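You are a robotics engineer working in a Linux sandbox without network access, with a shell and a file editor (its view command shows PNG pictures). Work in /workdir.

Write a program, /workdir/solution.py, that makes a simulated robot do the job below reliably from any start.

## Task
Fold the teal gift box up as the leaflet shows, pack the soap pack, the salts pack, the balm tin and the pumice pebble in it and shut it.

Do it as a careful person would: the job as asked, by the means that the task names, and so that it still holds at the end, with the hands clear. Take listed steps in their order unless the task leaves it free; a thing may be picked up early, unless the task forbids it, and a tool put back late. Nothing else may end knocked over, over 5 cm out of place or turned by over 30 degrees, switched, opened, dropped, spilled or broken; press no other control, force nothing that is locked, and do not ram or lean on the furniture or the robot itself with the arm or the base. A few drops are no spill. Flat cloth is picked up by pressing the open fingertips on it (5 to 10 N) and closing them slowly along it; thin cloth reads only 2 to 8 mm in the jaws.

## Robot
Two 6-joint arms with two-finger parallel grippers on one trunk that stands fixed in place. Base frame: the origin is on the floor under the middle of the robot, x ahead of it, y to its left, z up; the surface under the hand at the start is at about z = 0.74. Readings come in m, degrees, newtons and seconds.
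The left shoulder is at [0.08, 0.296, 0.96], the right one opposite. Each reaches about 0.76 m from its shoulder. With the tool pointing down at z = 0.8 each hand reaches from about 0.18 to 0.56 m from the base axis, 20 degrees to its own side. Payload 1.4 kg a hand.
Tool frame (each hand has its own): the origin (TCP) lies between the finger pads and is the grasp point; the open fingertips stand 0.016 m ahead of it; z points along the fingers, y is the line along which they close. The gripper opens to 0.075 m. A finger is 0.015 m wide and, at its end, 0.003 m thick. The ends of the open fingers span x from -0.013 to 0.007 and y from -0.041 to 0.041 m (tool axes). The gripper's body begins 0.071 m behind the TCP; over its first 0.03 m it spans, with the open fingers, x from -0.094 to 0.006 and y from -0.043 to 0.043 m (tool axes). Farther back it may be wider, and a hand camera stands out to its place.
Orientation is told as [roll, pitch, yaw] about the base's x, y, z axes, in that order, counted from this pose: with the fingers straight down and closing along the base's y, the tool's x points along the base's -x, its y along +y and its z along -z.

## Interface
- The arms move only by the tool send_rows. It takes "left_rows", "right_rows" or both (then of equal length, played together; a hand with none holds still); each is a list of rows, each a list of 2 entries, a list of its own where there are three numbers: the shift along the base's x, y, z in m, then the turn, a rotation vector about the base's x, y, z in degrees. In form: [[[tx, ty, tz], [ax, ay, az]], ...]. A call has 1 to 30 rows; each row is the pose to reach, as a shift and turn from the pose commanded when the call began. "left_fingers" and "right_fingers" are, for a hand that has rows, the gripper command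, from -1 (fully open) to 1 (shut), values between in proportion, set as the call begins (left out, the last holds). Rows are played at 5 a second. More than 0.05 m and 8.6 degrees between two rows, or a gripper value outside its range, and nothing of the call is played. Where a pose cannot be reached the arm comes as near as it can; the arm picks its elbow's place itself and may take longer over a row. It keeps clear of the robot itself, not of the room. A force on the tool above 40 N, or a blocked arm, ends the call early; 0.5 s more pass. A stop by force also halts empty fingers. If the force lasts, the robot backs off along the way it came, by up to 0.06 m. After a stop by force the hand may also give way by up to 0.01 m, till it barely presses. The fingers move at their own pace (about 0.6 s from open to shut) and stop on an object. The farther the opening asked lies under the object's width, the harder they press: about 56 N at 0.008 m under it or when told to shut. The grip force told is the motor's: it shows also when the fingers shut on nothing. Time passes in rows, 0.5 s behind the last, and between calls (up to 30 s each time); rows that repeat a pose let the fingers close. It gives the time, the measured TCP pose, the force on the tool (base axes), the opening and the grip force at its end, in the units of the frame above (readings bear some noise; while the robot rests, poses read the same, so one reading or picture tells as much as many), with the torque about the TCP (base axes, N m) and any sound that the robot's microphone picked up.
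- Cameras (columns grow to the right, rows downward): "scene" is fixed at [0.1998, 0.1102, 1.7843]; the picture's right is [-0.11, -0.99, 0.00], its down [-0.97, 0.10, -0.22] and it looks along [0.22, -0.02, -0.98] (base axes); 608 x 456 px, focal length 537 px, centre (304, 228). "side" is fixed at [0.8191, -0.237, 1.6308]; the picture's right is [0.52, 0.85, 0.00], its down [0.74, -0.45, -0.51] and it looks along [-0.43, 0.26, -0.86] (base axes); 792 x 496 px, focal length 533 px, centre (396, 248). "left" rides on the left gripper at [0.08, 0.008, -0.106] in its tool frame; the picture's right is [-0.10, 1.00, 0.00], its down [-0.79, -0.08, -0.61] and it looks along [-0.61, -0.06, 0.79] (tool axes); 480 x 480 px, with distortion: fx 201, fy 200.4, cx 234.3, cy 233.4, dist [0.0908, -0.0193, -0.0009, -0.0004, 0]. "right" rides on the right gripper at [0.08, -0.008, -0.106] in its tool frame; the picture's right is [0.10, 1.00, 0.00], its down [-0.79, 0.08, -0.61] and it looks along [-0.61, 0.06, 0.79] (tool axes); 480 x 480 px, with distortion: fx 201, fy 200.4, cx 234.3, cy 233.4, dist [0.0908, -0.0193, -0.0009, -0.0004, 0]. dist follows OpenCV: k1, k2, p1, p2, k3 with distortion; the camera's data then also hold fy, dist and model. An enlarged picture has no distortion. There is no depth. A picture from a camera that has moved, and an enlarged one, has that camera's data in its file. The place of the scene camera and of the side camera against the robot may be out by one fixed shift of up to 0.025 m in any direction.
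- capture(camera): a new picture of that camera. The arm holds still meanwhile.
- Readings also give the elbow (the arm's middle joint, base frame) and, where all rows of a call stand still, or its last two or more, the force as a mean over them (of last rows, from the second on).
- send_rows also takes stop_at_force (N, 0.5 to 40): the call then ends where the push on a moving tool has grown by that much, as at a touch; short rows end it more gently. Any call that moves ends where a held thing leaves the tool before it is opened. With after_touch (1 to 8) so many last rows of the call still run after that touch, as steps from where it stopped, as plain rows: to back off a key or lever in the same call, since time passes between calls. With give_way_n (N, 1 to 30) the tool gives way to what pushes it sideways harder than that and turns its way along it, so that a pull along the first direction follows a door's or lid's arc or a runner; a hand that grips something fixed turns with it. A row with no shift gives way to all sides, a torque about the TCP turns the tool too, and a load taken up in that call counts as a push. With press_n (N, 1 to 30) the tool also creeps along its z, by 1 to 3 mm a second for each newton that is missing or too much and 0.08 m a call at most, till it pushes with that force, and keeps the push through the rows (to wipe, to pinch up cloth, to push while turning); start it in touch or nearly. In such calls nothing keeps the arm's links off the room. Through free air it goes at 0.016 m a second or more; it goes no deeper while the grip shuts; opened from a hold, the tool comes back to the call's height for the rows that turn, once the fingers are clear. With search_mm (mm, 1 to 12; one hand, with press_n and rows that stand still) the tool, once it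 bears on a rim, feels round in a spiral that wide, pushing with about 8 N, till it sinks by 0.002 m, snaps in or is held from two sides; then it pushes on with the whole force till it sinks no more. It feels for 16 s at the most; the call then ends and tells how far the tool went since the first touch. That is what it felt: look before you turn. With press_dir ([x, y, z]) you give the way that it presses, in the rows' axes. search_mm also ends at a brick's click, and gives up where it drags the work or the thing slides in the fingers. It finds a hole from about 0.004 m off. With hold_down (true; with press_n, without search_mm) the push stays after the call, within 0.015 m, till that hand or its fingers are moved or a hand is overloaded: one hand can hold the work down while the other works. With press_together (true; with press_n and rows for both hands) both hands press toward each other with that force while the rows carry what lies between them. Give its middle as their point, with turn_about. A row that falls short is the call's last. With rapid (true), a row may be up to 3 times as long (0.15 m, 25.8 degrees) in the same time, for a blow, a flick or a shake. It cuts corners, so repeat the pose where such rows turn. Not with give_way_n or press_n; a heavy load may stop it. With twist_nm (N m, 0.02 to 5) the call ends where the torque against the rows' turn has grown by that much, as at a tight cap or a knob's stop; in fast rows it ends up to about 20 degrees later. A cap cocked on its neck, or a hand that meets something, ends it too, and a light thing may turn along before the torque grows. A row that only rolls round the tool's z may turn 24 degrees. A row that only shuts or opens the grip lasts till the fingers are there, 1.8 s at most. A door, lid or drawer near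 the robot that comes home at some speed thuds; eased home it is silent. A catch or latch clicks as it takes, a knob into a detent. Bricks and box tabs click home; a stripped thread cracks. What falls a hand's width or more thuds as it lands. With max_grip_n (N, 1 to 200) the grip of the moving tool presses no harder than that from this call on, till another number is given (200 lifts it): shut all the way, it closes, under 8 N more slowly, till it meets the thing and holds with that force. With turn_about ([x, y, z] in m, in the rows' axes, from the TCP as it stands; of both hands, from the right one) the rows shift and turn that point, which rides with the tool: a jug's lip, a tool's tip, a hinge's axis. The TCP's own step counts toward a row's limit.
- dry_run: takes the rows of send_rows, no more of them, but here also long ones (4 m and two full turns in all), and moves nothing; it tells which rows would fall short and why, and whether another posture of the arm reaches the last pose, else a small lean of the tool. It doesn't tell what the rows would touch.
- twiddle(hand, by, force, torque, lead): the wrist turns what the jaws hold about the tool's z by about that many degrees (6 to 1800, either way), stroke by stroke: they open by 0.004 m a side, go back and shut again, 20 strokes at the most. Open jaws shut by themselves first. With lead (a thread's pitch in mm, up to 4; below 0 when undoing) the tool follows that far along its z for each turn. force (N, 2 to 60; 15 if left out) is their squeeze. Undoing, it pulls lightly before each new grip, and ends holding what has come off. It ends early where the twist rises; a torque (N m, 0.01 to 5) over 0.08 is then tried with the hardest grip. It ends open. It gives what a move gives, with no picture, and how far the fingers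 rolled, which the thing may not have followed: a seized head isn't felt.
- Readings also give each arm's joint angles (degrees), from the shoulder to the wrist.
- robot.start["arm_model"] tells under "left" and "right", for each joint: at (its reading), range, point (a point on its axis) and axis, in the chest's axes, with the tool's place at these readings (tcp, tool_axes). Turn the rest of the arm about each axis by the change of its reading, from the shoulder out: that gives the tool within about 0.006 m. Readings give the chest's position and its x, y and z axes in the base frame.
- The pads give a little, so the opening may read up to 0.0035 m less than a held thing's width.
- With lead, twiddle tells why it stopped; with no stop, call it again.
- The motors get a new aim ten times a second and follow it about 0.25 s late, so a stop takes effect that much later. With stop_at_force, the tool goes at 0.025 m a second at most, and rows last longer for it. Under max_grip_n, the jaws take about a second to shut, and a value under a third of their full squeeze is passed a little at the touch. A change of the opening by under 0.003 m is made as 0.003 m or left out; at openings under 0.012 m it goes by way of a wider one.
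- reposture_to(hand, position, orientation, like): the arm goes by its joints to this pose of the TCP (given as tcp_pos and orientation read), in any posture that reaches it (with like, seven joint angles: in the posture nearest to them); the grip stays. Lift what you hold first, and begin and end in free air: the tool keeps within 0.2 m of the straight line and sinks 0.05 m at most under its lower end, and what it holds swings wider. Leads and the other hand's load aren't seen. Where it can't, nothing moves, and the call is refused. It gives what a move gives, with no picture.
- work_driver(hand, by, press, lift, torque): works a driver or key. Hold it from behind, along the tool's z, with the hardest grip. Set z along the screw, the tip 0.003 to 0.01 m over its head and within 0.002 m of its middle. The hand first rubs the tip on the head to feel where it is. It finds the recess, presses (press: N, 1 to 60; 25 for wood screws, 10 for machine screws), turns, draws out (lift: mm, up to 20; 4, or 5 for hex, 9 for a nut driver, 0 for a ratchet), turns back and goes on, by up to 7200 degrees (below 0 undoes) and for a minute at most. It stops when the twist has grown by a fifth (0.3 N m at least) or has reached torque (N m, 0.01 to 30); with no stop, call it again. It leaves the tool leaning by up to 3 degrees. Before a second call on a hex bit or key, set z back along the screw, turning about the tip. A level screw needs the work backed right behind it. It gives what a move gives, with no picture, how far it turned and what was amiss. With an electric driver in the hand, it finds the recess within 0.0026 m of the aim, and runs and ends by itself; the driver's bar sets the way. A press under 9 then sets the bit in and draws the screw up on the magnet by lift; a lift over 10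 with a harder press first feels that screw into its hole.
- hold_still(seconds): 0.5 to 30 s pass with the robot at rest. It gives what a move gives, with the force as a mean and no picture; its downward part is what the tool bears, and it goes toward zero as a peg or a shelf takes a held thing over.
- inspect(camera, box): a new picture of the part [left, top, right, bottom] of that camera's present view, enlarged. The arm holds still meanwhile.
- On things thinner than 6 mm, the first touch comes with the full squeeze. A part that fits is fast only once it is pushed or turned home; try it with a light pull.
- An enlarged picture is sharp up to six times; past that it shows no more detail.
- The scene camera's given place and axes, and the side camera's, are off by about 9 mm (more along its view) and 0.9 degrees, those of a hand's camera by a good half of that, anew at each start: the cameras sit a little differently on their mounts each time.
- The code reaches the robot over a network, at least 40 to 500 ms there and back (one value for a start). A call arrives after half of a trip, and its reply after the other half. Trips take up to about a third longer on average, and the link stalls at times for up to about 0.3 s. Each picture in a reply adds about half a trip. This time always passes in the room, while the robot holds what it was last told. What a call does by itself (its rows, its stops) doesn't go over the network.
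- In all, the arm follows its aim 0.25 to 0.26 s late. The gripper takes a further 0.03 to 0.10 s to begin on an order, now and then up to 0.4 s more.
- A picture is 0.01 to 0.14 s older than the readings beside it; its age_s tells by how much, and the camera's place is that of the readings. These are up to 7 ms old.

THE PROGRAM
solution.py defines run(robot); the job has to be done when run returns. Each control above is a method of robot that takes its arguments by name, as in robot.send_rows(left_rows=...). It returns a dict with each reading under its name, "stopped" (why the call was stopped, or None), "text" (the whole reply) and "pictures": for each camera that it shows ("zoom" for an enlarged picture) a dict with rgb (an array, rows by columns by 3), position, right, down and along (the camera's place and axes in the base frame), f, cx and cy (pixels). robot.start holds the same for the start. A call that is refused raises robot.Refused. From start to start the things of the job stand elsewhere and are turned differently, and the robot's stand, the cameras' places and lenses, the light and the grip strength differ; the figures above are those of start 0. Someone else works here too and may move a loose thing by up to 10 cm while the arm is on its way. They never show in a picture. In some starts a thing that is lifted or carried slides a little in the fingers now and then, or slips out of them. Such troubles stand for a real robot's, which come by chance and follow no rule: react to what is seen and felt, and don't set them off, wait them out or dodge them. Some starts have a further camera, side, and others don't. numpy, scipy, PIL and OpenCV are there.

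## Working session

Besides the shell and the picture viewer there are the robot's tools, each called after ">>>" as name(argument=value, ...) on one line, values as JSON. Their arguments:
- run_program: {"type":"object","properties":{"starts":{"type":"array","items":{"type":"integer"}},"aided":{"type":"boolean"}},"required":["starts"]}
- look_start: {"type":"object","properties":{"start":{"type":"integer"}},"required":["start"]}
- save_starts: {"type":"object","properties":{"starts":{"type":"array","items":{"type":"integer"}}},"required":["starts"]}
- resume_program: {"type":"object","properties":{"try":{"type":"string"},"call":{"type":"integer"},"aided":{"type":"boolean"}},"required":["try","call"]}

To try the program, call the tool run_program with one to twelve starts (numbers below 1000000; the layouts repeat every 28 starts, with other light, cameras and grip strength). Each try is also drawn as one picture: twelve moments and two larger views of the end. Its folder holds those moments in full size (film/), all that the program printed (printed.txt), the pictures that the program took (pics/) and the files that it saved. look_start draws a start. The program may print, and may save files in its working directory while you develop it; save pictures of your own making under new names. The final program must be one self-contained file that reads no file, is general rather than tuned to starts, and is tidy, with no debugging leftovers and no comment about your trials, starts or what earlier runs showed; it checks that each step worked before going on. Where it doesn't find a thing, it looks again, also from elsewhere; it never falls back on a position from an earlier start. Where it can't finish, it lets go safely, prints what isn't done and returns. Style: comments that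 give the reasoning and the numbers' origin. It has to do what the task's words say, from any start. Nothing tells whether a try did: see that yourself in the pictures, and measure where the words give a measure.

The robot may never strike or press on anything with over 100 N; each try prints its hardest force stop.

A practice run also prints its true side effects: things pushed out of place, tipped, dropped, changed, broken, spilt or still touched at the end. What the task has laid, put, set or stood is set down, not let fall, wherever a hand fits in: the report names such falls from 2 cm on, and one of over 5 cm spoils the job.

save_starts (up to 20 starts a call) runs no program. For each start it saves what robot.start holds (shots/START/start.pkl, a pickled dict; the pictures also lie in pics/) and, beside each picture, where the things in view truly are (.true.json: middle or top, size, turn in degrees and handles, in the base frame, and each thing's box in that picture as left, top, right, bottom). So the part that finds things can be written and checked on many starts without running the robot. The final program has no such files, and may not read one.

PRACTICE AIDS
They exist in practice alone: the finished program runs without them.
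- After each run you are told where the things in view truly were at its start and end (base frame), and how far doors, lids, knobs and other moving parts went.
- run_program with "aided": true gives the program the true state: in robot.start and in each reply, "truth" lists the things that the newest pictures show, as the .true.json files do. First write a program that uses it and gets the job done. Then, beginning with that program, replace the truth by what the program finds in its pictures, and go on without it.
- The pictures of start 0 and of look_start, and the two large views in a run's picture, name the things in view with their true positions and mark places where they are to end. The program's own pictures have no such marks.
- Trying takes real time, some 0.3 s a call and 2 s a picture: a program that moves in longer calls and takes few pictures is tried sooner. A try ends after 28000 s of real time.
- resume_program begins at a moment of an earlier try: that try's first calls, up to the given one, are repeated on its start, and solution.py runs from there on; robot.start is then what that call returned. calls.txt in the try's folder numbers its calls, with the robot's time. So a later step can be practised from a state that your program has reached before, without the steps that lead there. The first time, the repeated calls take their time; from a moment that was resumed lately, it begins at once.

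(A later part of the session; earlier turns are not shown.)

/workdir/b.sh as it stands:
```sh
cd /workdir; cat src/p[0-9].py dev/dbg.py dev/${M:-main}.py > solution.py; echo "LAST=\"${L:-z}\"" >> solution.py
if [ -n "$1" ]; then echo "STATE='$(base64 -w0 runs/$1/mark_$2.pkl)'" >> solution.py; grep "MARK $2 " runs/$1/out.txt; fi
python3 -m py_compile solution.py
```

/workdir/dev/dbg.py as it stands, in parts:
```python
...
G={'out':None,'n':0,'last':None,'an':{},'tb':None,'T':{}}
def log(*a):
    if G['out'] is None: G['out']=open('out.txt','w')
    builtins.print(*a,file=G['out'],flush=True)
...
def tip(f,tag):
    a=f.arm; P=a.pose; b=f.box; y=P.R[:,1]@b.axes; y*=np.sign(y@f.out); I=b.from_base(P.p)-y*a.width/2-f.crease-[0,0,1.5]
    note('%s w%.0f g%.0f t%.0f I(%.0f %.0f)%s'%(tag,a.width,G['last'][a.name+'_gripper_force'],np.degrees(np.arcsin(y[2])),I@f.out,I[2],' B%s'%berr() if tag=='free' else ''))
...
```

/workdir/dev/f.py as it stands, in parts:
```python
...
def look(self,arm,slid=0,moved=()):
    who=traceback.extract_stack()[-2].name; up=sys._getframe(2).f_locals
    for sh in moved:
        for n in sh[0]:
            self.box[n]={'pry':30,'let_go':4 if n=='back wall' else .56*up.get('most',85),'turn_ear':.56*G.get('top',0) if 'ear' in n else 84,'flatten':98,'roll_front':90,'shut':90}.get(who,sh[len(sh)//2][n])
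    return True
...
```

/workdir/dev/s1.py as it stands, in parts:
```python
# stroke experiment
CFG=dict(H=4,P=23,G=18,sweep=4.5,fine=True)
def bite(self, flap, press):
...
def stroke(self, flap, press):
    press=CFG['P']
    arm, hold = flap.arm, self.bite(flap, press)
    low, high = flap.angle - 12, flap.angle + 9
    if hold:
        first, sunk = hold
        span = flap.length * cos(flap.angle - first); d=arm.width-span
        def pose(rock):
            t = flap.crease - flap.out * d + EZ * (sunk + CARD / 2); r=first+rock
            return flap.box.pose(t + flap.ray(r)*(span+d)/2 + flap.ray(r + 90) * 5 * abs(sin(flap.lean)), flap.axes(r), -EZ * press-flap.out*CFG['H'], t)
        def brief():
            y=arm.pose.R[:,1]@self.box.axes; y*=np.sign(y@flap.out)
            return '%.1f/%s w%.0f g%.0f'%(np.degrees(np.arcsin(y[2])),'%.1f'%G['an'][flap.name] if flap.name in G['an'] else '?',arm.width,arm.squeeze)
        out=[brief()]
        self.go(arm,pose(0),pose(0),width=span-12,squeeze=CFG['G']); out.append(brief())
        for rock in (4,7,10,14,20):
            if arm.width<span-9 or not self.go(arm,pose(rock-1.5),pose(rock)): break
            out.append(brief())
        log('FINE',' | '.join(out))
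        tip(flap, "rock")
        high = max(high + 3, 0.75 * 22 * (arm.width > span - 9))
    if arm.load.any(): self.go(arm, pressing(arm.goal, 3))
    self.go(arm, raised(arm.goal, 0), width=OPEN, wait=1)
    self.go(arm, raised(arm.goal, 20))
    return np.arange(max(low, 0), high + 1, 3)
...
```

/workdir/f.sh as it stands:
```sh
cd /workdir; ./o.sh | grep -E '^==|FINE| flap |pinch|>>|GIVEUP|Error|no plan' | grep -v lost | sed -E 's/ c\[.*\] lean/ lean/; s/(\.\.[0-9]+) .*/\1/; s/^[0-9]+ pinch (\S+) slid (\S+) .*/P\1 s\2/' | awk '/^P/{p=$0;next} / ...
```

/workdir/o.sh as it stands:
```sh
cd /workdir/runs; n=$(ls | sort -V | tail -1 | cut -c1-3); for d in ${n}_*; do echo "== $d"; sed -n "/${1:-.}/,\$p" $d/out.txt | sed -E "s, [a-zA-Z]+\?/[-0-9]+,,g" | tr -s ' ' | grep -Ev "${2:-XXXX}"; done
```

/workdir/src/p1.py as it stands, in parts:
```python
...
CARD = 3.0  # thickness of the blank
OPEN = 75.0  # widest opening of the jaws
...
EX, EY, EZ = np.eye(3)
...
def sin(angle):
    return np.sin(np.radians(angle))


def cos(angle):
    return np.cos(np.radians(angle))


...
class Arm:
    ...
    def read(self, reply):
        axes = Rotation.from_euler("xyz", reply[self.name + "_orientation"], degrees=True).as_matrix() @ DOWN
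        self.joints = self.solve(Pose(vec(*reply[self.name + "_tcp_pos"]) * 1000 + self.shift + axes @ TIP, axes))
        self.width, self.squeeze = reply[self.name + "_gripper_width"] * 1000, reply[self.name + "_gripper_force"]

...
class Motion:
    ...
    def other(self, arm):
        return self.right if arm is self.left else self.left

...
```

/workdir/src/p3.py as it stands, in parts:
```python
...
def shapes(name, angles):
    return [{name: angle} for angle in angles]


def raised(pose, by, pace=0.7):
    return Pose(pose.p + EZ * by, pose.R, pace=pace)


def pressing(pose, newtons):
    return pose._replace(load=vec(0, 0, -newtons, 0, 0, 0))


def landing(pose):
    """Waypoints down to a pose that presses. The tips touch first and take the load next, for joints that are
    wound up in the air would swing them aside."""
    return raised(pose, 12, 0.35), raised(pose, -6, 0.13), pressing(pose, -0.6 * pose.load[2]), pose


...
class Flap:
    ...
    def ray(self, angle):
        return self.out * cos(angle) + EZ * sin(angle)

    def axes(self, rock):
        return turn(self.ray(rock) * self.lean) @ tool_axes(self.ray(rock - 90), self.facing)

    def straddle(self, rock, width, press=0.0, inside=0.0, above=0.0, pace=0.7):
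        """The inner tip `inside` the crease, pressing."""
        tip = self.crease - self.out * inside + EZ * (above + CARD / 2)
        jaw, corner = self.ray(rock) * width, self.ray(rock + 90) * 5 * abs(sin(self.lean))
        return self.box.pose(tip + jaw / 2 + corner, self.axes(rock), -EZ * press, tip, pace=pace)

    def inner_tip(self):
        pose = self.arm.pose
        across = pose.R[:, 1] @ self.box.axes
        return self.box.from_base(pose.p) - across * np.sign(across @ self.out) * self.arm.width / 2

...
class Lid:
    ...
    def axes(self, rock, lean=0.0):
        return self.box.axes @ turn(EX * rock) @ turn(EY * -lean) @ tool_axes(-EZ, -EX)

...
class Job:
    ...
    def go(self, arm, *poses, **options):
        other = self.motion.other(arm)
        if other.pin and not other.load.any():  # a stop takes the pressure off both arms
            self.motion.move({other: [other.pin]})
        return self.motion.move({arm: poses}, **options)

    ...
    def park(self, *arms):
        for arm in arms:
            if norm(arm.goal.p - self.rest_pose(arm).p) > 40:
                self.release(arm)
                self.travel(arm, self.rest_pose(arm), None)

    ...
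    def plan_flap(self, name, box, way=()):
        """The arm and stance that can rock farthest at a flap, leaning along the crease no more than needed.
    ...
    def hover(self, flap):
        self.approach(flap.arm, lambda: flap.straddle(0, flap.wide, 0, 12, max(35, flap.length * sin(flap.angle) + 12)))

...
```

```bash
cd /workdir && ls runs/081_start1 | head -20; ls bak | tail; cat dev/dbg.py; cat dev/main.py; cat s.sh
```

```text
calls.txt
film
film.png
mark_a.pkl
out.txt
pics
printed.txt
solution.py
track.txt
v019.jpg
v032.jpg
v035.jpg
v043.jpg
v051.jpg
v053.jpg
v057.jpg
v060.jpg
v073.jpg
v077.jpg
v090.jpg
p3_068.py
p3_077.py
p3_079.py
p3_080.py
src_053
src_062
src_066
VERBOSE=False
np.set_printoptions(precision=1,suppress=True,linewidth=200)
def truebox(r):
    T={t['name']:t for t in r.get('truth') or []}; b=T.get('teal gift box')
    an={k[14:].replace('left','far').replace('right','near').replace('lid wing','wing'):t['now'] for k,t in T.items() if 'now' in t}
    return (vec(b['centre'][0]*1000,b['centre'][1]*1000,b['yaw']%360-180) if b else None),an
def overlay(v,box):
    im=v.rgb.astype('u1').copy(); im[v.free==0]=im[v.free==0]*[1,.8,.8]+[0,0,30]
    for p in v.edges(box)[2]: cv2.circle(im,tuple(p.round().astype(int).tolist()),1,(255,0,0),-1)
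    return im[...,::-1]
import sys,builtins,pickle,base64,traceback,os
G={'out':None,'n':0,'last':None,'an':{},'tb':None,'T':{}}
def log(*a):
    if G['out'] is None: G['out']=open('out.txt','w')
    builtins.print(*a,file=G['out'],flush=True)
AB={n:''.join(w[0] for w in n.split()) for n in CREASES}; AB['far wing']='fW'; AB['near wing']='nW'
def angs(box=None):
    box=box or G['job'].box
    return ' '.join('%s%s/%.0f'%(AB[n],'%.0f'%G['an'][n] if n in G['an'] else '?',box[n]) for n in CREASES if (abs(G['an'].get(n,0))>2 or abs(box[n])>3) and G.setdefault('pr',{}).get(n)!=(k:=(round(G["an"].get(n,0)/(1 if n in("wall top","inner wall") else 3)),round(box[n]/3))) and not G['pr'].update({n:k}))
def note(s,on=True):
    if on and G['last']: log(G['n'],s,angs())
def tip(f,tag):
    a=f.arm; P=a.pose; b=f.box; y=P.R[:,1]@b.axes; y*=np.sign(y@f.out); I=b.from_base(P.p)-y*a.width/2-f.crease-[0,0,1.5]
    note('%s w%.0f g%.0f t%.0f I(%.0f %.0f)%s'%(tag,a.width,G['last'][a.name+'_gripper_force'],np.degrees(np.arcsin(y[2])),I@f.out,I[2],' B%s'%berr() if tag=='free' else ''))
def where(a,tag):
    b=G['job'].box; note('%s %s p%s e%s w%.1f g%.0f F%s B%s'%(tag,a.name[0],b.from_base(a.pose.p).round().astype(int),((a.pose.p-a.goal.p)@b.axes).round().astype(int),a.width,G['last'][a.name+'_gripper_force'],(vec(*G['last'][a.name+'_contact_force'])@b.axes).round().astype(int),None if G['tb'] is None else (G['tb']-b.numbers[:3]).round().astype(int)))
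def keep(vs,job): cv2.imwrite('v%03d.jpg'%G['n'],np.hstack([cv2.resize(o:=overlay(v,job.box),(o.shape[1]*480//o.shape[0],480),interpolation=cv2.INTER_AREA) for v in vs]))
def berr(): return None if G['tb'] is None else (G['tb']-G['job'].box.numbers[:3]).round().astype(int)
def seen(f): note('things '+' '.join('%s%s'%(n[:2],(np.r_[t.place[:2]-vec(*G['T'][n]['centre'][:2])*1000,(t.yaw-G['T'][n]['yaw']+90)%180-90] if n in G['T'] else np.r_[t.place[:2],t.yaw]).round().astype(int)) for n,t in f.items()))
def snap(p=(0,0,25),size=400,cam=None):
    cams=G['cams']; cam=cam or ('side' if 'side' in cams else 'scene'); c=cams[cam]; d=G['job'].box.to_base(vec(*p))/1000-c['position']; z=d@c['along']
    u=d@c['right']/z*c['f']+c['cx']; v=d@c['down']/z*c['f']+c['cy']; k=size/2000/z*c['f']
    try: cv2.imwrite('s%03d.jpg'%G['n'],G['spy'].inspect(camera=cam,box=[int(b) for b in (max(0,u-k),max(0,v-k*.7),min(2*c['cx'],u+k),min(2*c['cy'],v+k*.7))])['pictures']['zoom']['rgb'][...,::-1])
    except Exception as e: log('snap',e)
def track_log(tracks):
    with open('track.txt','a') as f:
        for a in tracks: builtins.print([x.name for x in traceback.extract_stack() if x.name not in('go','move','play','track_log')][-1],G['n'],a.side,abs(a.load).sum(),*np.r_[a.aim,a.command-a.aim,a.joints-a.aim,a.sense].round(2),file=f)
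class Spy:
    def __init__(s,r): s._r=r; s.start=r.start; s.Refused=r.Refused
    def __getattr__(s,k):
        if k.startswith('_'): raise AttributeError(k)
        def g(**kw):
            G['n']+=1; r=getattr(s._r,k)(**kw)
            if r.get('truth'):
                tb,an=truebox(r); G['an']=an; G['tb']=tb; G['T'].update({t['name']:t for t in r['truth']})
            if k=='send_rows':
                G['last']=r
                for l in r['text'].split('\n'):
                    if not l.startswith(('left_','right_','chest','clock','truth','stops so')) and 'joints allow' not in l: log('  >>',G['n'],l.replace('(the readings are from after the stop)','').replace('; the commanded pose is now the measured one','').replace('approached as far as the arm can','').replace('the force on the tool passed its limit at','').replace('stopped in ','').replace(' hand)',')').replace('the held thing left the tool','lost').replace('the arm would meet','').replace('the arm was ','')[:110])
            return r
        return g
def mark(name):
    j=G['job']; S=j.sight
    d=dict(n=G['n'],cams=G['cams'],state=S.state,cov=S.cov,mounts=S.mounts,tm=S.told_mounts,bent=S.bent,arms=[{k:v for k,v in a.__dict__.items() if k not in('offset','shift','pin')} for a in j.arms],job={k:v for k,v in j.__dict__.items() if k not in('motion','left','right','arms','sight','box')},last={k:v for k,v in G['last'].items() if k not in('truth','text','pictures')})
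    d['job']['things']={n:tuple(t) for n,t in j.things.items()}
    pickle.dump(d,open(f'mark_{name}.pkl','wb')); log('MARK',name,G['n'],'T%.0f'%G['last']['clock'],j.box.numbers[:3].round())
def restore(d,spy):
    spy.start=dict(d['last'],pictures={k:dict(c,rgb=np.zeros(c['shape'],'u1')) for k,c in d['cams'].items()}); j=G['job']=Job(spy); S=j.sight
    S.state[:]=d['state']; S.cov=d['cov']; S.mounts=d['mounts']; S.told_mounts=d.get('tm'); S.bent=d.get('bent',set()); j.__dict__.update(d['job']); G.update(n=d['n'],cams=d['cams'],last=d['last'])
    j.things={n:Sighting(*t) for n,t in j.things.items()}
    for a,x in zip(j.arms,d['arms']): a.__dict__.update(x)
    return j
def run(robot):
    spy=G['spy']=Spy(robot)
    if 'STATE' in globals(): j=restore(pickle.loads(base64.b64decode(STATE)),spy)
    else:
        j=G['job']=Job(spy); G['last']=robot.start; G['cams']={n:dict({k:v for k,v in c.items() if k!='rgb'},shape=c['rgb'].shape) for n,c in robot.start['pictures'].items()}
    try: main(j)
    except Exception: log(traceback.format_exc()[-500:] if sys.exc_info()[0]!=GiveUp else 'GIVEUP %s'%sys.exc_info()[1])
def main(j):
    for k,(w,f) in zip('abcdefghijklm',j.steps()):
        if getattr(j,'done','')<k<=LAST: f(); j.done=k; mark(k)
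LAST='z'
# short summary of the last batch
cd /workdir/runs; n=${1:-$(ls | sort -V | tail -1 | cut -c1-3)}; for d in ${n}_*; do echo "== $d: $(grep MARK $d/out.txt | awk '{printf "%s%s/%s ",$2,$3,$4}')"; grep -E 'GIVEUP|Error|LOST|STUCK|NO grasp|looked|rolled|>>' $d/out.txt | grep -v lost | sed -E "s, [a-zA-Z]+\?/[-0-9]+,,g" | tr -s ' ' | cut -c1-130 | tail -${2:-14}; done
```

```bash
cd /workdir && for s in 1 3 9 22; do echo == $s; grep -E ' flap |pinch|rock|>>|FINE' runs/081_start$s/out.txt | grep -v lost | cut -c1-150 | head -40; done
```

```text
== 1
19 flap lid flap right c[ -40.  -312.6] f[-1.  0.] lean 0 0..60 
21 pinch -4.7 slid 3 w60 g7 t-0 I(-20 -1) lf3/-0
FINE t-0 a3 w60 g7 | t-0 a4 w60 g15 | t2 a7 w60 g14 | t4 a11 w59 g12 | t7 a16 w59 g11 | t11 a22 w58 g8 | t17 a31 w57 g10
27 rock w57 g10 t17 I(-23 -0) lf31/-0
32 flap lid flap right c[ -40.  -312.6] f[-1.  0.] lean 0 0..60 lf11/13
37 pinch -1.5 slid 0 w55 g3 t4 I(-18 -0) lf19/12
38 rock w36 g12 t54 I(-6 1) lf68/12
60 flap far wing right c[  97. -220.] f[-0.  1.] lean 0 0..60 
62 pinch -4.7 slid 13 w58 g10 t1 I(-19 -7) lf49/48 fW7/0
FINE t1 a7 w58 g10 | t-1 a5 w56 g12 | t2 a9 w56 g10 | t5 a14 w56 g9 | t8 a18 w56 g8 | t12 a24 w55 g12 | t17 a10 w41 g0
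68 rock w41 g0 t17 I(-21 -10) fW10/0
77 flap near wing right c[ -97. -260.] f[-0. -1.] lean 0 0..40 fW10/9
79 pinch -4.7 slid 7 w55 g6 t1 I(-13 -1) nW3/-0
FINE t1 a3 w55 g6 | t-0 a2 w50 g13 | t3 a6 w50 g12 | t5 a9 w50 g11 | t9 a13 w49 g10 | t12 a2 w36 g0 | t16 a2 w29 g0
85 rock w29 g0 t16 I(-10 -0) 
92 pinch -2.9 slid 3 w59 g5 t2 I(-17 -1) nW7/4
FINE t2 a7 w59 g5 | t1 a6 w59 g13 | t4 a10 w59 g12 | t7 a15 w58 g11 | t10 a19 w58 g8 | t14 a25 w57 g12 | t20 a35 w56 g12
98 rock w56 g12 t20 I(-19 -0) nW35/4
107 flap far side left c[101.5  50. ] f[ 0. -1.] lean 0 0..60 lf?/48 fW?/11 nW?/10
109 pinch -4.7 slid 10 w56 g7 t0 I(-12 -2) fs3/-0
FINE t0 a3 w56 g7 | t-2 a2 w56 g14 | t1 a6 w56 g14 | t4 a9 w56 g13 | t7 a12 w56 g12 | t10 a17 w55 g11 | t16 a24 w55 g8
115 rock w55 g8 t16 I(-19 -4) fs24/-0
124 flap near side left c[-101.5   50. ] f[0. 1.] lean 0 0..40 fs6/6 nW13/8
126 pinch -4.7 slid 7 w55 g6 t1 I(-6 -2) ns3/0
FINE t1 a3 w55 g6 | t-1 a2 w55 g15 | t2 a4 w55 g14 | t5 a8 w54 g14 | t7 a11 w54 g13 | t11 a16 w54 g11 | t17 a23 w54 g14
132 rock w54 g14 t17 I(-8 -1) ns23/0
== 3
19 flap lid flap right c[ -40.  -312.6] f[-1.  0.] lean 0 0..55 
21 pinch -4.7 slid 5 w62 g5 t1 I(-21 -1) lf5/0
FINE t1 a5 w62 g5 | t1 a5 w60 g8 | t3 a9 w60 g16 | t6 a13 w60 g14 | t8 a17 w60 g12 | t12 a24 w59 g9 | t18 a33 w57 g11
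27 rock w57 g11 t18 I(-22 -0) lf33/0
32 flap lid flap right c[ -40.  -312.6] f[-1.  0.] lean 0 0..55 lf12/12
37 pinch -1.5 slid 3 w53 g7 t5 I(-14 -0) lf20/12
38 rock w35 g10 t54 I(-4 0) lf68/12
58 flap far wing right c[  97. -220.] f[-0.  1.] lean 0 0..60 
60 pinch -4.7 slid 12 w54 g9 t1 I(-16 -2) fW5/-0
FINE t1 a5 w54 g9 | t-2 a2 w54 g10 | t1 a6 w54 g8 | t4 a11 w54 g15 | t7 a15 w54 g15 | t10 a0 w33 g0 | t14 a0 w26 g0
66 rock w26 g0 t14 I(-21 -5) 
73 pinch -3.4 slid 4 w60 g6 t2 I(-22 -2) 
FINE t2 a6 w60 g6 | t-1 a3 w60 g16 | t3 a9 w60 g15 | t3 a0 w28 g0
76 rock w28 g0 t3 I(-24 -3) 
83 pinch -3.8 slid 8 w56 g9 t1 I(-19 -2) 
FINE t1 a5 w56 g9 | t-1 a3 w56 g9 | t2 a8 w56 g8 | t4 a0 w36 g0 | t5 a0 w26 g0
87 rock w26 g0 t5 I(-23 -4) 
94 pinch -3.8 slid 7 w56 g8 t1 I(-19 -2) 
FINE t1 a4 w56 g8 | t-1 a1 w56 g9 | t1 a1 w41 g0 | t3 a1 w28 g0
97 rock w28 g0 t3 I(-23 -3) 
106 flap far side left c[101.5  50. ] f[ 0. -1.] lean -6 0..60 lf?/48
108 pinch -4.7 slid 12 w59 g8 t1 I(-11 -2) fs4/-0
FINE t1 a4 w59 g8 | t-1 a2 w58 g10 | t2 a7 w58 g9 | t5 a10 w58 g8 | t8 a14 w56 g10 | t12 a18 w56 g8 | t16 a3 w37 g0
114 rock w37 g0 t16 I(-15 -4) 
121 pinch -2.0 slid 1 w68 g8 t2 I(-20 -2) fs9/3
FINE t2 a9 w68 g8 | t2 a8 w66 g10 | t5 a11 w66 g8 | t8 a16 w65 g10 | t10 a20 w64 g8 | t14 a25 w63 g9 | t20 a33 w61 g8
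127 rock w61 g8 t20 I(-21 -4) fs33/3
136 flap near side left c[-101.5    0. ] f[0. 1.] lean -6 -10..30 fs12/13
138 pinch -10.0 slid 4 w62 g12 t-9 I(-11 -2) ns3/-0
FINE t-9 a3 w62 g12 | t-10 a2 w62 g11 | t-8 a4 w62 g11 | t-5 a8 w62 g11 | t-2 a13 w62 g10 | t2 a18 w61 g15 | t8 a26 w60 g11
144 rock w60 g11 t8 I(-13 -1) ns26/-0
== 9
19 flap lid flap right c[ -40.  -312.6] f[-1.  0.] lean 12 0..60 
21 pinch -4.7 slid 3 w55 g8 t0 I(-16 -2) lf3/-0
FINE t0 a3 w55 g8 | t-0 a2 w55 g8 | t2 a6 w53 g12 | t4 a9 w53 g12 | t7 a13 w53 g10 | t11 a18 w53 g8 | t17 a26 w50 g9
27 rock w50 g9 t17 I(-16 -3) lf26/-0
32 flap lid flap right c[ -40.  -312.6] f[-1.  0.] lean 6 0..55 lf8/8
37 pinch -1.5 slid 4 w53 g6 t4 I(-16 -1) lf16/8
38 rock w36 g16 t53 I(-6 -1) lf64/8
60 flap far wing right c[  97. -220.] f[-0.  1.] lean 0 0..60 
62 pinch -4.7 slid 10 w58 g12 t1 I(-20 -4) fW6/0
FINE t1 a6 w58 g12 | t-1 a4 w58 g13 | t2 a8 w58 g12 | t5 a13 w58 g9 | t7 a1 w43 g0 | t9 a1 w29 g0
67 rock w29 g0 t9 I(-23 -6) 
74 pinch -3.8 slid 9 w54 g12 t2 I(-18 -6) 
FINE t2 a7 w54 g12 | t-1 a4 w54 g12 | t3 a9 w54 g10 | t5 a13 w54 g9 | t8 a17 w54 g17 | t12 a23 w53 g14 | t17 a31 w52 g9
80 rock w52 g9 t17 I(-25 -8) fW31/1
89 flap far side left c[101.5  50. ] f[ 0. -1.] lean -12 0..55 lf?/51 fW?/10
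91 pinch -4.7 slid 15 w55 g9 t1 I(-9 -0) fs4/-0
FINE t1 a4 w55 g9 | t-1 a2 w55 g9 | t2 a6 w55 g8 | t5 a10 w53 g14 | t8 a13 w53 g12 | t11 a17 w52 g12 | t16 a3 w35 g0
97 rock w35 g0 t16 I(-15 -2) 
104 pinch -2.2 slid 1 w67 g7 t2 I(-21 -2) fs9/3
FINE t2 a9 w67 g7 | t1 a9 w66 g12 | t4 a13 w66 g11 | t7 a17 w65 g9 | t9 a4 w50 g0 | t11 a4 w36 g0
109 rock w36 g0 t11 I(-25 -4) fs4/3
116 pinch -3.0 slid 3 w62 g9 t2 I(-18 -4) fs10/3
FINE t2 a10 w62 g9 | t-0 a8 w62 g9 | t3 a12 w62 g8 | t6 a16 w61 g13 | t8 a16 w61 g11 | t12 a21 w60 g9 | t18 a29 w59 g10
122 rock w59 g10 t18 I(-23 -6) fs29/3
131 flap near side left c[-101.5  -50. ] f[0. 1.] lean 0 -10..30 fs10/7 fW?/10
133 pinch -10.0 slid -1 w65 g5 t-10 I(-15 -2) 
FINE t-10 a1 w65 g5 | t-10 a1 w65 g12 | t-8 a3 w65 g12 | t-5 a7 w64 g11 | t-2 a11 w64 g10 | t2 a17 w64 g12 | t8 a26 w63 g9
139 rock w63 g9 t8 I(-17 -2) ns26/0
== 22
19 flap lid flap right c[ -40.  -312.6] f[-1.  0.] lean 0 0..60 
21 pinch -4.7 slid 6 w62 g6 t-0 I(-21 -2) lf3/0
FINE t-0 a3 w62 g6 | t-1 a3 w62 g14 | t1 a6 w61 g14 | t5 a11 w61 g12 | t7 a16 w61 g11 | t11 a21 w60 g8 | t17 a31 w59 g10
27 rock w59 g10 t17 I(-24 -2) lf31/0
32 flap lid flap right c[ -40.  -312.6] f[-1.  0.] lean 0 0..60 lf11/11
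37 pinch -1.5 slid 1 w56 g3 t4 I(-18 -1) lf19/11
38 rock w35 g12 t53 I(-5 -0) lf68/11
62 flap far wing right c[  97. -220.] f[-0.  1.] lean 0 0..60 
64 pinch -4.7 slid 10 w59 g6 t1 I(-21 -3) fW6/-0
FINE t1 a6 w59 g6 | t-1 a4 w59 g15 | t2 a8 w59 g13 | t5 a13 w59 g12 | t6 a0 w41 g0 | t9 a0 w28 g0
69 rock w28 g0 t9 I(-26 -6) 
76 pinch -3.9 slid 13 w56 g10 t2 I(-19 -3) 
FINE t2 a7 w56 g10 | t-1 a4 w54 g9 | t3 a9 w53 g15 | t5 a12 w53 g13 | t7 a0 w32 g0 | t10 a0 w29 g0
81 rock w29 g0 t10 I(-22 -6) 
88 pinch -2.8 slid 4 w66 g4 t2 I(-28 -3) 
FINE t2 a7 w66 g4 | t1 a5 w66 g15 | t3 a0 w62 g0 | t4 a0 w39 g0 | t6 a0 w29 g0
92 rock w29 g0 t6 I(-32 -5) 
99 pinch -3.0 slid 4 w66 g6 t1 I(-28 -3) 
FINE t1 a7 w66 g6 | t0 a7 w66 g15 | t4 a12 w66 g13 | t5 a0 w45 g0 | t6 a0 w29 g0
103 rock w29 g0 t6 I(-32 -5) 
112 flap far side left c[101.5  50. ] f[ 0. -1.] lean -6 0..60 lf?/52
114 pinch -4.7 slid 10 w56 g7 t1 I(-9 -3) fs4/-0
FINE t1 a4 w56 g7 | t-1 a2 w55 g9 | t2 a6 w55 g9 | t5 a10 w55 g8 | t8 a13 w54 g10 | t12 a18 w53 g8 | t16 a3 w35 g0
120 rock w35 g0 t16 I(-14 -5) 
127 pinch -2.6 slid 2 w62 g8 t2 I(-16 -4) fs7/3
FINE t2 a7 w62 g8 | t1 a6 w61 g10 | t4 a10 w61 g8 | t7 a14 w60 g10 | t10 a18 w60 g9 | t14 a23 w58 g9 | t20 a10 w45 g0
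133 rock w45 g0 t20 I(-12 -7) fs10/3
```

```bash
cd /workdir; for s in 1 3 9 22; do echo == $s; sed -n '/flap far wing/,$p' runs/082_start$s/out.txt | grep -E ' flap |pinch|FINE|back' | cut -c1-150 | head -14; done; sed -n '/^# stroke exp/,/^def stroke/p' runs/082_start1/solution.py
```

```text
== 1
61 flap far wing right c[  97. -220.] f[-0.  1.] lean 0 0..60 
63 pinch -4.7 slid 6 w63 g7 t1 I(-23 -3) fW7/0
FINE 0.4/5.5 w51 g11 | -2.0/3.2 w50 g16 | 1.9/8.6 w50 g15 | 4.9/12.5 w50 g14 | 7.7/16.1 w50 g12 | 11.5/21.1 w49 g10 | 16.1/5.3 w27 g0
77 pinch -2.7 slid -0 w68 g9 t2 I(-31 -2) fW10/4
FINE 0.6/9.7 w50 g11 | -2.8/6.1 w50 g12 | 1.6/12.2 w50 g10 | 4.5/16.0 w50 g9 | 7.3/19.9 w50 g8 | 11.3/25.2 w49 g14 | 16.9/32.6 w48 g9
93 flap far side left c[101.5  50. ] f[ 0. -1.] lean 0 0..60 lf?/51 fW?/11
95 pinch -4.7 slid 10 w57 g7 t0 I(-12 -3) fs4/-0
103 pinch -4.9 slid 9 w56 g8 t0 I(-11 -5) 
111 pinch -4.4 slid 12 w54 g9 t1 I(-10 -6) fs5/1
FINE -1.3/0.1 w51 g0 | -2.3/-0.0 w50 g11 | 0.9/4.0 w50 g10 | 3.9/7.1 w50 g8 | 5.6/0.3 w35 g0
123 pinch -4.8 slid 8 w57 g8 t0 I(-13 -6) fs4/-0
== 3
61 flap far wing right c[  97. -220.] f[-0.  1.] lean 0 0..60 
63 pinch -4.7 slid 11 w55 g9 t1 I(-17 -2) fW5/-0
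71 pinch -4.5 slid 13 w53 g8 t1 I(-16 -3) 
FINE -0.1/0.1 w42 g0 | -1.7/-0.2 w28 g0
80 pinch -3.8 slid 7 w63 g7 t1 I(-25 -3) fW6/2
FINE 0.5/4.9 w48 g11 | -2.2/2.2 w45 g9 | 1.9/7.3 w45 g8 | 4.5/10.4 w45 g17 | 7.6/13.8 w44 g15 | 10.3/0.1 w27 g0
93 pinch -4.1 slid 6 w59 g4 t1 I(-22 -2) fW5/1
103 flap far side left c[101.5  50. ] f[ 0. -1.] lean 0 0..60 lf?/50
105 pinch -4.7 slid 14 w54 g8 t1 I(-7 -1) fs3/-0
113 pinch -3.5 slid 7 w62 g3 t1 I(-14 -2) fs4/1
121 pinch -4.0 slid 11 w60 g6 t1 I(-12 -2) 
129 pinch -3.5 slid 13 w55 g7 t2 I(-9 -2) fs4/1
== 9
61 flap far wing right c[  97. -220.] f[-0.  1.] lean 0 0..60 
63 pinch -4.7 slid 14 w52 g13 t1 I(-15 -4) fW5/0
FINE -0.8/0.1 w42 g0 | -2.2/-0.3 w29 g0
72 pinch -2.8 slid 8 w58 g12 t2 I(-21 -6) fW7/3
80 pinch -3.9 slid 6 w61 g7 t1 I(-23 -6) fW7/0
FINE -0.0/4.5 w43 g13 | -3.0/1.9 w43 g14 | 1.2/6.8 w43 g13 | 4.3/10.4 w43 g13 | 6.9/13.3 w43 g11 | 10.7/17.8 w43 g10 | 16.4/24.4 w42 g8
96 flap far side left c[101.5  50. ] f[ 0. -1.] lean -12 0..55 lf?/51 fW?/8
98 pinch -4.7 slid 10 w58 g9 t1 I(-13 -1) fs3/-0
106 pinch -5.4 slid 16 w49 g11 t0 I(-6 -3) 
113 pinch -4.4 slid 11 w54 g8 t1 I(-10 -4) fs5/-1
121 pinch -4.7 slid 12 w57 g9 t1 I(-12 -4) fs4/-2
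== 22
57 flap far wing right c[  97. -260.] f[ 0. -1.] lean 0 0..60 
59 pinch -4.7 slid 12 w59 g4 t1 I(-21 -2) fW5/0
67 pinch -3.0 slid 10 w56 g10 t3 I(-19 -3) fW9/3
75 pinch -3.2 slid 11 w56 g9 t2 I(-19 -4) fW8/3
83 pinch -3.1 slid 5 w63 g6 t2 I(-24 -3) fW7/3
FINE 0.5/4.3 w48 g9 | -1.8/1.8 w46 g12 | 1.9/6.4 w46 g11 | 4.5/9.8 w46 g10 | 7.6/13.6 w46 g10 | 10.4/0.2 w29 g0
98 flap far side left c[101.5  50. ] f[ 0. -1.] lean -6 0..60 lf?/50
100 pinch -4.7 slid 13 w52 g8 t1 I(-6 -3) fs4/-0
108 pinch -4.6 slid 10 w57 g6 t1 I(-9 -4) 
116 pinch -4.0 slid 12 w55 g7 t2 I(-8 -5) fs6/1
124 pinch -4.3 slid 8 w59 g5 t1 I(-12 -4) fs4/1
# stroke experiment
CFG=dict(H=3,P=22,G=13,sweep=4.5,fine=True)
def bite(self, flap, press):
    arm = flap.arm
    first = flap.dip or min(flap.level + flap.angle / 2, -1.5)
    span = flap.length * cos(flap.angle - first); d=OPEN-flap.length-7
    if not self.go(arm, *landing(flap.straddle(first, OPEN, press, d)), width=OPEN): return None
    landed = flap.inner_tip()
    sunk = np.clip(landed[2] - CARD, -8, 4)
    tip(flap, "down")
    rocks = np.full(6, first) if flap.dip else np.linspace(first, first + CFG['sweep'], 12)
    if not self.go(arm, *[flap.straddle(rock, span + d, press, d) for rock in rocks], width=span + 2, squeeze=5): return None
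    slid = (flap.inner_tip() - landed) @ flap.out
    tip(flap, "pinch %.1f slid %.0f" % (first, slid))
    if not flap.dip and arm.width > span + 3:
        d=arm.width-span; rocks=(-2,-4,-6,-6,-6,-4.5,-3,-1.5)
        self.go(arm, *[flap.straddle(rock, span + d, press, d) for rock in rocks])
    if not flap.dip and flap.angle < 4: flap.level += np.interp(slid, (1, 4, 12, 16), (-1, 0, 0, 1))
    return (rocks[-1], sunk) if arm.width > span + 3 else None
def stroke(self, flap, press):
```

```bash
cd /workdir; sed -n 58,64p runs/081_start3/calls.txt | cut -c1-400; grep -E "down" runs/081_start3/out.txt runs/081_start22/out.txt | cut -c1-100; sed -n '/flap far wing/,$p' runs/083_start3/out.txt | grep -E 'FINE|rock' | cut -c1-170 | head; awk '$2>=59 && $2<=66' runs/081_start3/track.txt
```

```text
58 94.5 s capture
59 97.3 s send_rows
60 100.3 s send_rows
61 101.5 s send_rows
62 102.6 s send_rows
63 104.1 s send_rows
64 105.2 s send_rows
runs/081_start3/out.txt:20 down w74 g0 t-3 I(-25 1) 
runs/081_start3/out.txt:36 down w67 g0 t-1 I(-17 -0) 
runs/081_start3/out.txt:59 down w74 g0 t-5 I(-28 1) 
runs/081_start3/out.txt:72 down w75 g0 t-3 I(-25 -1) 
runs/081_start3/out.txt:82 down w75 g0 t-3 I(-27 -0) 
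runs/081_start3/out.txt:93 down w74 g0 t-3 I(-26 -0) 
runs/081_start3/out.txt:107 down w74 g0 t-5 I(-23 3) 
runs/081_start3/out.txt:120 down w74 g0 t-2 I(-21 -1) fs3/3
runs/081_start3/out.txt:137 down w75 g0 t-10 I(-15 -2) 
runs/081_start22/out.txt:20 down w74 g0 t-4 I(-27 0) 
runs/081_start22/out.txt:36 down w67 g0 t-1 I(-18 -1) 
runs/081_start22/out.txt:63 down w74 g0 t-5 I(-31 -0) 
runs/081_start22/out.txt:75 down w74 g0 t-4 I(-32 -1) 
runs/081_start22/out.txt:87 down w74 g0 t-3 I(-32 -2) 
runs/081_start22/out.txt:98 down w74 g0 t-3 I(-32 -2) 
runs/081_start22/out.txt:113 down w74 g0 t-4 I(-20 1) 
runs/081_start22/out.txt:126 down w75 g0 t-2 I(-18 -3) fs3/3
FINE 1.4/5.7 w52 g9 | -2.1/2.3 w52 g17 | 2.3/8.1 w52 g16 | 5.3/12.1 w51 g14 | 7.0/0.1 w30 g0
64 rock w30 g0 t7 I(-19 -5) 
FINE 1.8/6.2 w60 g9 | -0.6/4.0 w60 g17 | 3.6/10.6 w59 g14 | 4.9/0.1 w35 g0 | 7.2/0.1 w28 g0
75 rock w28 g0 t7 I(-26 -4) 
FINE 1.3/0.5 w47 g0 | -2.7/-0.0 w29 g0
83 rock w29 g0 t-3 I(-16 -4) 
FINE 2.0/6.6 w62 g8 | -0.5/4.2 w62 g17 | 4.2/11.7 w62 g15 | 4.4/0.1 w28 g0
93 rock w28 g0 t4 I(-28 -5) 
FINE 0.6/3.5 w59 g7 | -1.6/1.6 w57 g17 | 3.6/7.7 w53 g12 | 6.5/10.6 w50 g11 | 10.1/13.7 w46 g13 | 14.0/17.1 w44 g17 | 16.8/0.7 w36 g0
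110 rock w36 g0 t17 I(-16 -4) 
bite 59 -1 22.826005950133933 11.51 60.15 66.19 59.47 1.82 100.0 0.42 4.8 2.76 -5.13 -5.86 1.0 -0.06 -0.26 0.24 0.03 -0.36 0.15 1.0 -1.0 -0.06 1.0 1.0 0.68
bite 60 -1 22.749974359704154 11.94 54.38 76.59 50.43 0.94 100.47 0.42 4.81 3.84 -4.17 -7.16 0.82 -0.24 0.37 -0.27 -1.0 -0.34 0.02 1.0 -1.0 1.0 -1.0 -1.0 1.0
stroke 61 -1 25.613016268561353 11.77 55.8 73.62 51.98 0.94 100.3 0.35 8.47 3.16 2.97 -6.36 -0.63 -0.09 1.04 -0.94 1.64 -0.37 0.06 0.13 1.0 -1.0 1.0 -1.0 0.13
stroke 62 -1 25.608030158374874 12.01 52.82 79.15 46.5 0.33 100.52 0.71 5.47 4.91 2.67 -6.06 -0.23 -0.14 0.6 0.02 0.97 -0.12 -0.06 1.0 -1.0 1.0 -1.0 -1.0 1.0
stroke 63 -1 25.601415286240574 12.26 50.09 84.33 41.12 -0.3 100.73 0.71 5.48 5.06 4.36 -5.74 -0.51 -0.09 0.49 0.24 0.86 -0.14 0.03 1.0 -1.0 1.0 -1.0 -1.0 1.0
stroke 64 -1 25.59318978306318 12.52 47.59 89.21 35.81 -0.96 100.91 0.71 5.48 5.2 6.04 -5.4 -0.8 -0.15 0.44 0.3 0.96 -0.13 -0.09 1.0 -1.0 1.0 -1.0 -1.0 1.0
stroke 65 -1 25.57975661531723 12.89 44.58 95.35 28.77 -1.88 101.12 0.71 5.48 5.38 8.24 -4.92 -1.17 0.12 0.21 1.02 2.02 -0.23 0.01 1.0 -1.0 1.0 -1.0 -1.0 1.0
stroke 66 -1 25.554461030233643 13.48 40.78 103.88 18.21 -3.33 101.33 0.71 5.49 5.61 11.47 -4.15 -1.7 0.12 0.68 0.05 3.91 -0.03 -0.08 1.0 -1.0 1.0 -1.0 -1.0 1.0
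```

```bash
cd /workdir && cat > dev/s2.py <<'EOF'
# hold experiment
def bite(self, flap, press, sweep):
    arm = flap.arm
    first = flap.dip or min(flap.level + flap.angle / 2, -1.5)
    span = flap.length * cos(flap.angle - first); d=OPEN-flap.length-7
    if not self.go(arm, *landing(flap.straddle(first, OPEN, press, d)), width=OPEN): return None
    landed = flap.inner_tip()
    sunk = np.clip(landed[2] - CARD, -8, 4)
    rocks = np.linspace(first, first + sweep, 12)
    if not self.go(arm, *[flap.straddle(rock, span + d, press, d) for rock in rocks], width=span + 2, squeeze=5): return None
    slid = (flap.inner_tip() - landed) @ flap.out
    tip(flap, "pinch %.1f slid %.0f" % (first, slid))
    return (rocks[-1], sunk) if arm.width > span + 3 else None
def stroke(self, flap, P,Gr,H,sweep,rocks):
    arm, hold = flap.arm, bite(self,flap, P,sweep)
    if hold:
        first, sunk = hold
        span = flap.length * cos(flap.angle - first); d=arm.width-span
        def pose(r):
            t = flap.crease - flap.out * d + EZ * (sunk + CARD / 2)
            return flap.box.pose(t + flap.ray(r)*(span+d)/2 + flap.ray(r + 90) * 5 * abs(sin(flap.lean)), flap.axes(r), -EZ * P-flap.out*H, t)
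        def brief():
            y=arm.pose.R[:,1]@self.box.axes; y*=np.sign(y@flap.out)
            return '%.1f/%s w%.1f g%.0f'%(np.degrees(np.arcsin(y[2])),'%.1f'%G['an'][flap.name] if flap.name in G['an'] else '?',arm.width,arm.squeeze)
        out=[brief()]
        self.go(arm,pose(first),pose(first),width=span-12,squeeze=Gr); out.append(brief())
        for rock in rocks:
            if arm.width<span-4 or not self.go(arm,pose(rock)): break
            out.append(brief())
        log('FINE P%d G%d H%d Fz%.0f:'%(P,Gr,H,G['last'][arm.name+'_contact_force'][2]),' | '.join(out))
    if arm.load.any(): self.go(arm, pressing(arm.goal, 3))
    self.go(arm, raised(arm.goal, 0), width=OPEN, wait=1)
    self.go(arm, raised(arm.goal, 20))
    return np.arange(0,14,3)
def main(j):
    name='far wing'
    flap = j.plan_flap(name, j.box)[1]
    j.park(j.motion.other(flap.arm)); j.hover(flap)
    R=(1,3,3,3,3,3,3,4.5,4.5,4.5,4.5,4.5)
    for cfg in ((22,13,3,4.5,R),(22,9,3,4.5,R),(14,9,3,4.5,R),(22,13,3,1.5,R),(22,9,8,1.5,R),(15,13,6,1.5,R)):
        j.look(flap.arm, 5, [shapes(flap.name, stroke(j,flap,*cfg))])
EOF
M=s2 ./b.sh 081_start22 a
```

```text
MARK a 59 T93 [411.  57.  -1.]
```

>>> resume_program(try="081_start22", call=59, aided=true)

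```text
start 22: the program ran to its end; ended at 234 s after 123 calls; force stops 0; side effects: none; picture: runs/084_start22/film.png
truly, at the start (base frame, m): teal gift box middle [0.43, 0.069, 0.741], turned -173.0 degrees; soap pack middle [0.377, 0.339, 0.751], turned -71.0 degrees; teal gift box inside top [0.43, 0.067, 0.743], turned -173.0 degrees; salts pack middle [0.491, -0.369, 0.751], turned -45.0 degrees; balm tin middle [0.377, -0.358, 0.75], turned -64.0 degrees; pumice pebble middle [0.473, 0.397, 0.751], turned 128.0 degrees; teal gift box right front ear middle [0.29, 0.169, 0.741], turned to -0.0 degrees (shut 90.0, open 0.0); teal gift box right side middle [0.305, 0.053, 0.741], turned to 0.0 degrees (shut 90.0, open 0.0); teal gift box front wall middle [0.415, 0.184, 0.741], turned to -0.0 degrees (shut 90.0, open 0.0); teal gift box wall top middle [0.411, 0.211, 0.741], turned to -0.0 degrees (shut 90.0, open 0.0); teal gift box right back ear middle [0.32, -0.061, 0.741], turned to 0.0 degrees (shut 90.0, open 0.0); teal gift box inner wall middle [0.408, 0.238, 0.741], turned to 0.0 degrees (shut 90.0, open 0.0); teal gift box right lid wing middle [0.344, -0.173, 0.741], turned to 0.0 degrees (shut 90.0, open 0.0); teal gift box back wall middle [0.445, -0.046, 0.741], turned to -0.0 degrees (shut 90.0, open 0.0); teal gift box left front ear middle [0.539, 0.202, 0.741], turned to -0.0 degrees (shut 90.0, open 0.0); teal gift box lid middle [0.459, -0.155, 0.741], turned to 0.0 degrees (shut 90.0, open 0.0)
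truly, at the end (base frame, m): teal gift box middle [0.383, 0.056, 0.742], turned 174.0 degrees; soap pack middle [0.377, 0.339, 0.751], turned -71.0 degrees; teal gift box inside top [0.383, 0.054, 0.743], turned 174.0 degrees; salts pack middle [0.491, -0.369, 0.751], turned -45.0 degrees; balm tin middle [0.377, -0.358, 0.75], turned -64.0 degrees; pumice pebble middle [0.473, 0.397, 0.751], turned 128.0 degrees; teal gift box left lid wing middle [0.476, -0.184, 0.742], turned to 0.4 degrees (shut 90.0, open 0.0); teal gift box left back ear middle [0.497, -0.071, 0.742], turned to 0.0 degrees (shut 90.0, open 0.0); teal gift box lid middle [0.361, -0.169, 0.741], turned to 0.0 degrees (shut 90.0, open 0.0); teal gift box back wall middle [0.372, -0.059, 0.741], turned to -0.0 degrees (shut 90.0, open 0.0); teal gift box lid flap middle [0.351, -0.267, 0.757], turned to 50.7 degrees (shut 90.0, open 0.0); teal gift box left side middle [0.508, 0.044, 0.742], turned to 0.0 degrees (shut 90.0, open 0.0); teal gift box right lid wing middle [0.246, -0.161, 0.742], turned to 1.3 degrees (shut 90.0, open 0.0); teal gift box right back ear middle [0.247, -0.046, 0.742], turned to 0.0 degrees (shut 90.0, open 0.0); teal gift box right side middle [0.258, 0.068, 0.742], turned to 1.1 degrees (shut 90.0, open 0.0); teal gift box left front ear middle [0.52, 0.161, 0.742], turned to 0.0 degrees (shut 90.0, open 0.0)
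truly, parts that move: teal gift box right front ear turns from 90 (shut) to 0 (open) degrees: -0 at the start, -0 to -0 on the way, -0 at the end; teal gift box right side turns from 90 (shut) to 0 (open) degrees: 0 at the start, 0 to 1.3 on the way, 1.1 at the end; teal gift box front wall turns from 90 (shut) to 0 (open) degrees: -0 at the start, -0 to -0 on the way, -0 at the end; teal gift box wall top turns from 90 (shut) to 0 (open) degrees: -0 at the start, -0 to -0 on the way, 0 at the end; teal gift box right back ear turns from 90 (shut) to 0 (open) degrees: 0 at the start, 0 to 0 on the way, 0 at the end; teal gift box inner wall turns from 90 (shut) to 0 (open) degrees: 0 at the start, 0 to 0 on the way, -0 at the end; teal gift box right lid wing turns from 90 (shut) to 0 (open) degrees: 0 at the start, 0 to 1.7 on the way, 1.3 at the end; teal gift box back wall turns from 90 (shut) to 0 (open) degrees: -0 at the start, -0.3 to -0 on the way, -0 at the end
```

```bash
cd /workdir && ./f.sh
```

```text
== 084_start22
P-4.7 s11  P22 G13 H3 Fz18: 0.7/5.4 w56.6 g9 | -1.5/3.3 w54.5 g9 | 0.2/5.6 w54.3 g9 | 1.9/8.1 w54.2 g9 | 2.0/8.1 w54.2 g9 | 2.0/8.1 w54.2 g8 | 2.0/8.1 w54.2 g8 | 2.0/8.1 w54.2 g8 | 2.0/8.1 w54.2 g9 | 3.2/9.9 w54.0 g8 | 3.4/10.2 w53.9 g15 | 3.4/10.2 w53.9 g16 | 3.5/10.2 w53.9 g15 | 3.5/10.2 w53.8 g14
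P-4.7 s9  P22 G9 H3 Fz17: 0.6/4.8 w58.7 g3 | -1.4/2.8 w56.4 g9 | 0.1/5.2 w56.4 g9 | 1.8/7.6 w56.3 g8 | 2.0/7.9 w56.1 g9 | 2.0/7.9 w56.1 g8 | 2.1/7.9 w56.1 g8 | 2.1/7.9 w56.1 g8 | 2.1/7.9 w56.1 g9 | 3.5/10.1 w56.1 g8 | 3.6/10.2 w56.1 g8 | 3.6/10.2 w56.1 g8 | 3.6/10.2 w56.1 g8 | 3.6/10.2 w56.1 g8
P-4.7 s7  P14 G9 H3 Fz10: 0.5/5.1 w60.6 g5 | -0.7/4.0 w57.8 g6 | 0.7/5.8 w57.8 g6 | 2.7/8.7 w57.7 g5 | 3.0/8.7 w55.2 g8 | 3.0/8.7 w55.2 g8 | 3.0/8.7 w55.2 g8 | 3.0/8.7 w55.2 g8 | 3.0/8.7 w55.2 g7 | 4.0/10.2 w55.0 g7 | 4.4/10.6 w55.0 g7 | 4.4/10.6 w55.0 g7 | 4.4/10.6 w55.0 g7 | 4.4/10.6 w55.0 g7
P-4.6 s8  P22 G13 H3 Fz17: -2.2/1.5 w59.6 g4 | -4.1/0.0 w57.3 g13 | 0.3/6.7 w56.8 g12 | 2.2/9.4 w56.8 g11 | 2.2/9.5 w56.7 g10 | 2.2/9.5 w56.7 g11 | 2.2/9.5 w56.7 g11 | 2.2/9.5 w56.7 g10 | 2.3/9.5 w56.7 g11 | 3.3/11.1 w56.6 g10 | 3.8/11.8 w56.6 g10 | 3.8/11.8 w56.6 g10 | 3.8/11.8 w56.6 g10 | 3.8/11.8 w56.6 g10
P-4.7 s11  P22 G9 H8 Fz19: -2.0/1.2 w58.4 g9 | -4.7/0.0 w55.2 g11 | -2.1/2.9 w53.5 g10 | -0.5/5.3 w53.5 g10 | -0.4/5.4 w53.5 g10 | -0.4/5.4 w53.5 g10 | -0.4/5.4 w53.5 g11 | -0.4/5.4 w53.5 g10 | -0.4/5.4 w53.3 g10 | 0.9/7.2 w53.3 g10 | 1.0/7.3 w53.3 g9 | 1.0/7.3 w53.3 g10 | 1.0/7.3 w53.3 g10 | 1.0/7.3 w53.3 g9
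P-4.6 s9  P15 G13 H6 Fz11: -2.1/2.0 w58.9 g3 | -3.8/0.8 w55.4 g15 | -2.0/2.1 w52.5 g13 | -0.5/4.2 w52.5 g13 | -0.2/4.7 w52.4 g12 | -0.1/4.7 w52.4 g12 | -0.1/4.7 w52.4 g13 | -0.1/4.7 w52.4 g12 | -0.1/4.7 w52.4 g12 | 1.1/6.4 w52.4 g11 | 1.2/6.5 w52.4 g12 | 1.2/6.5 w52.4 g12 | 1.2/6.6 w52.4 g12 | 1.3/6.6 w52.4 g12
```

```bash
cd /workdir; python3 - <<'EOF'
s=open('dev/s1.py').read()
s=s.replace("CFG=dict(H=4,P=23,G=18,sweep=4.5,fine=True)","CFG=dict(H=2,P=22,G=11,sweep=1.0,fine=True)")
s=s.replace("r=first+rock","r=rock").replace("self.go(arm,pose(0),pose(0),","self.go(arm,pose(first+1.5),pose(first+1.5),")
open('dev/s1.py','w').write(s)
EOF
M=s1 ./b.sh
```

```text
(no output)
```

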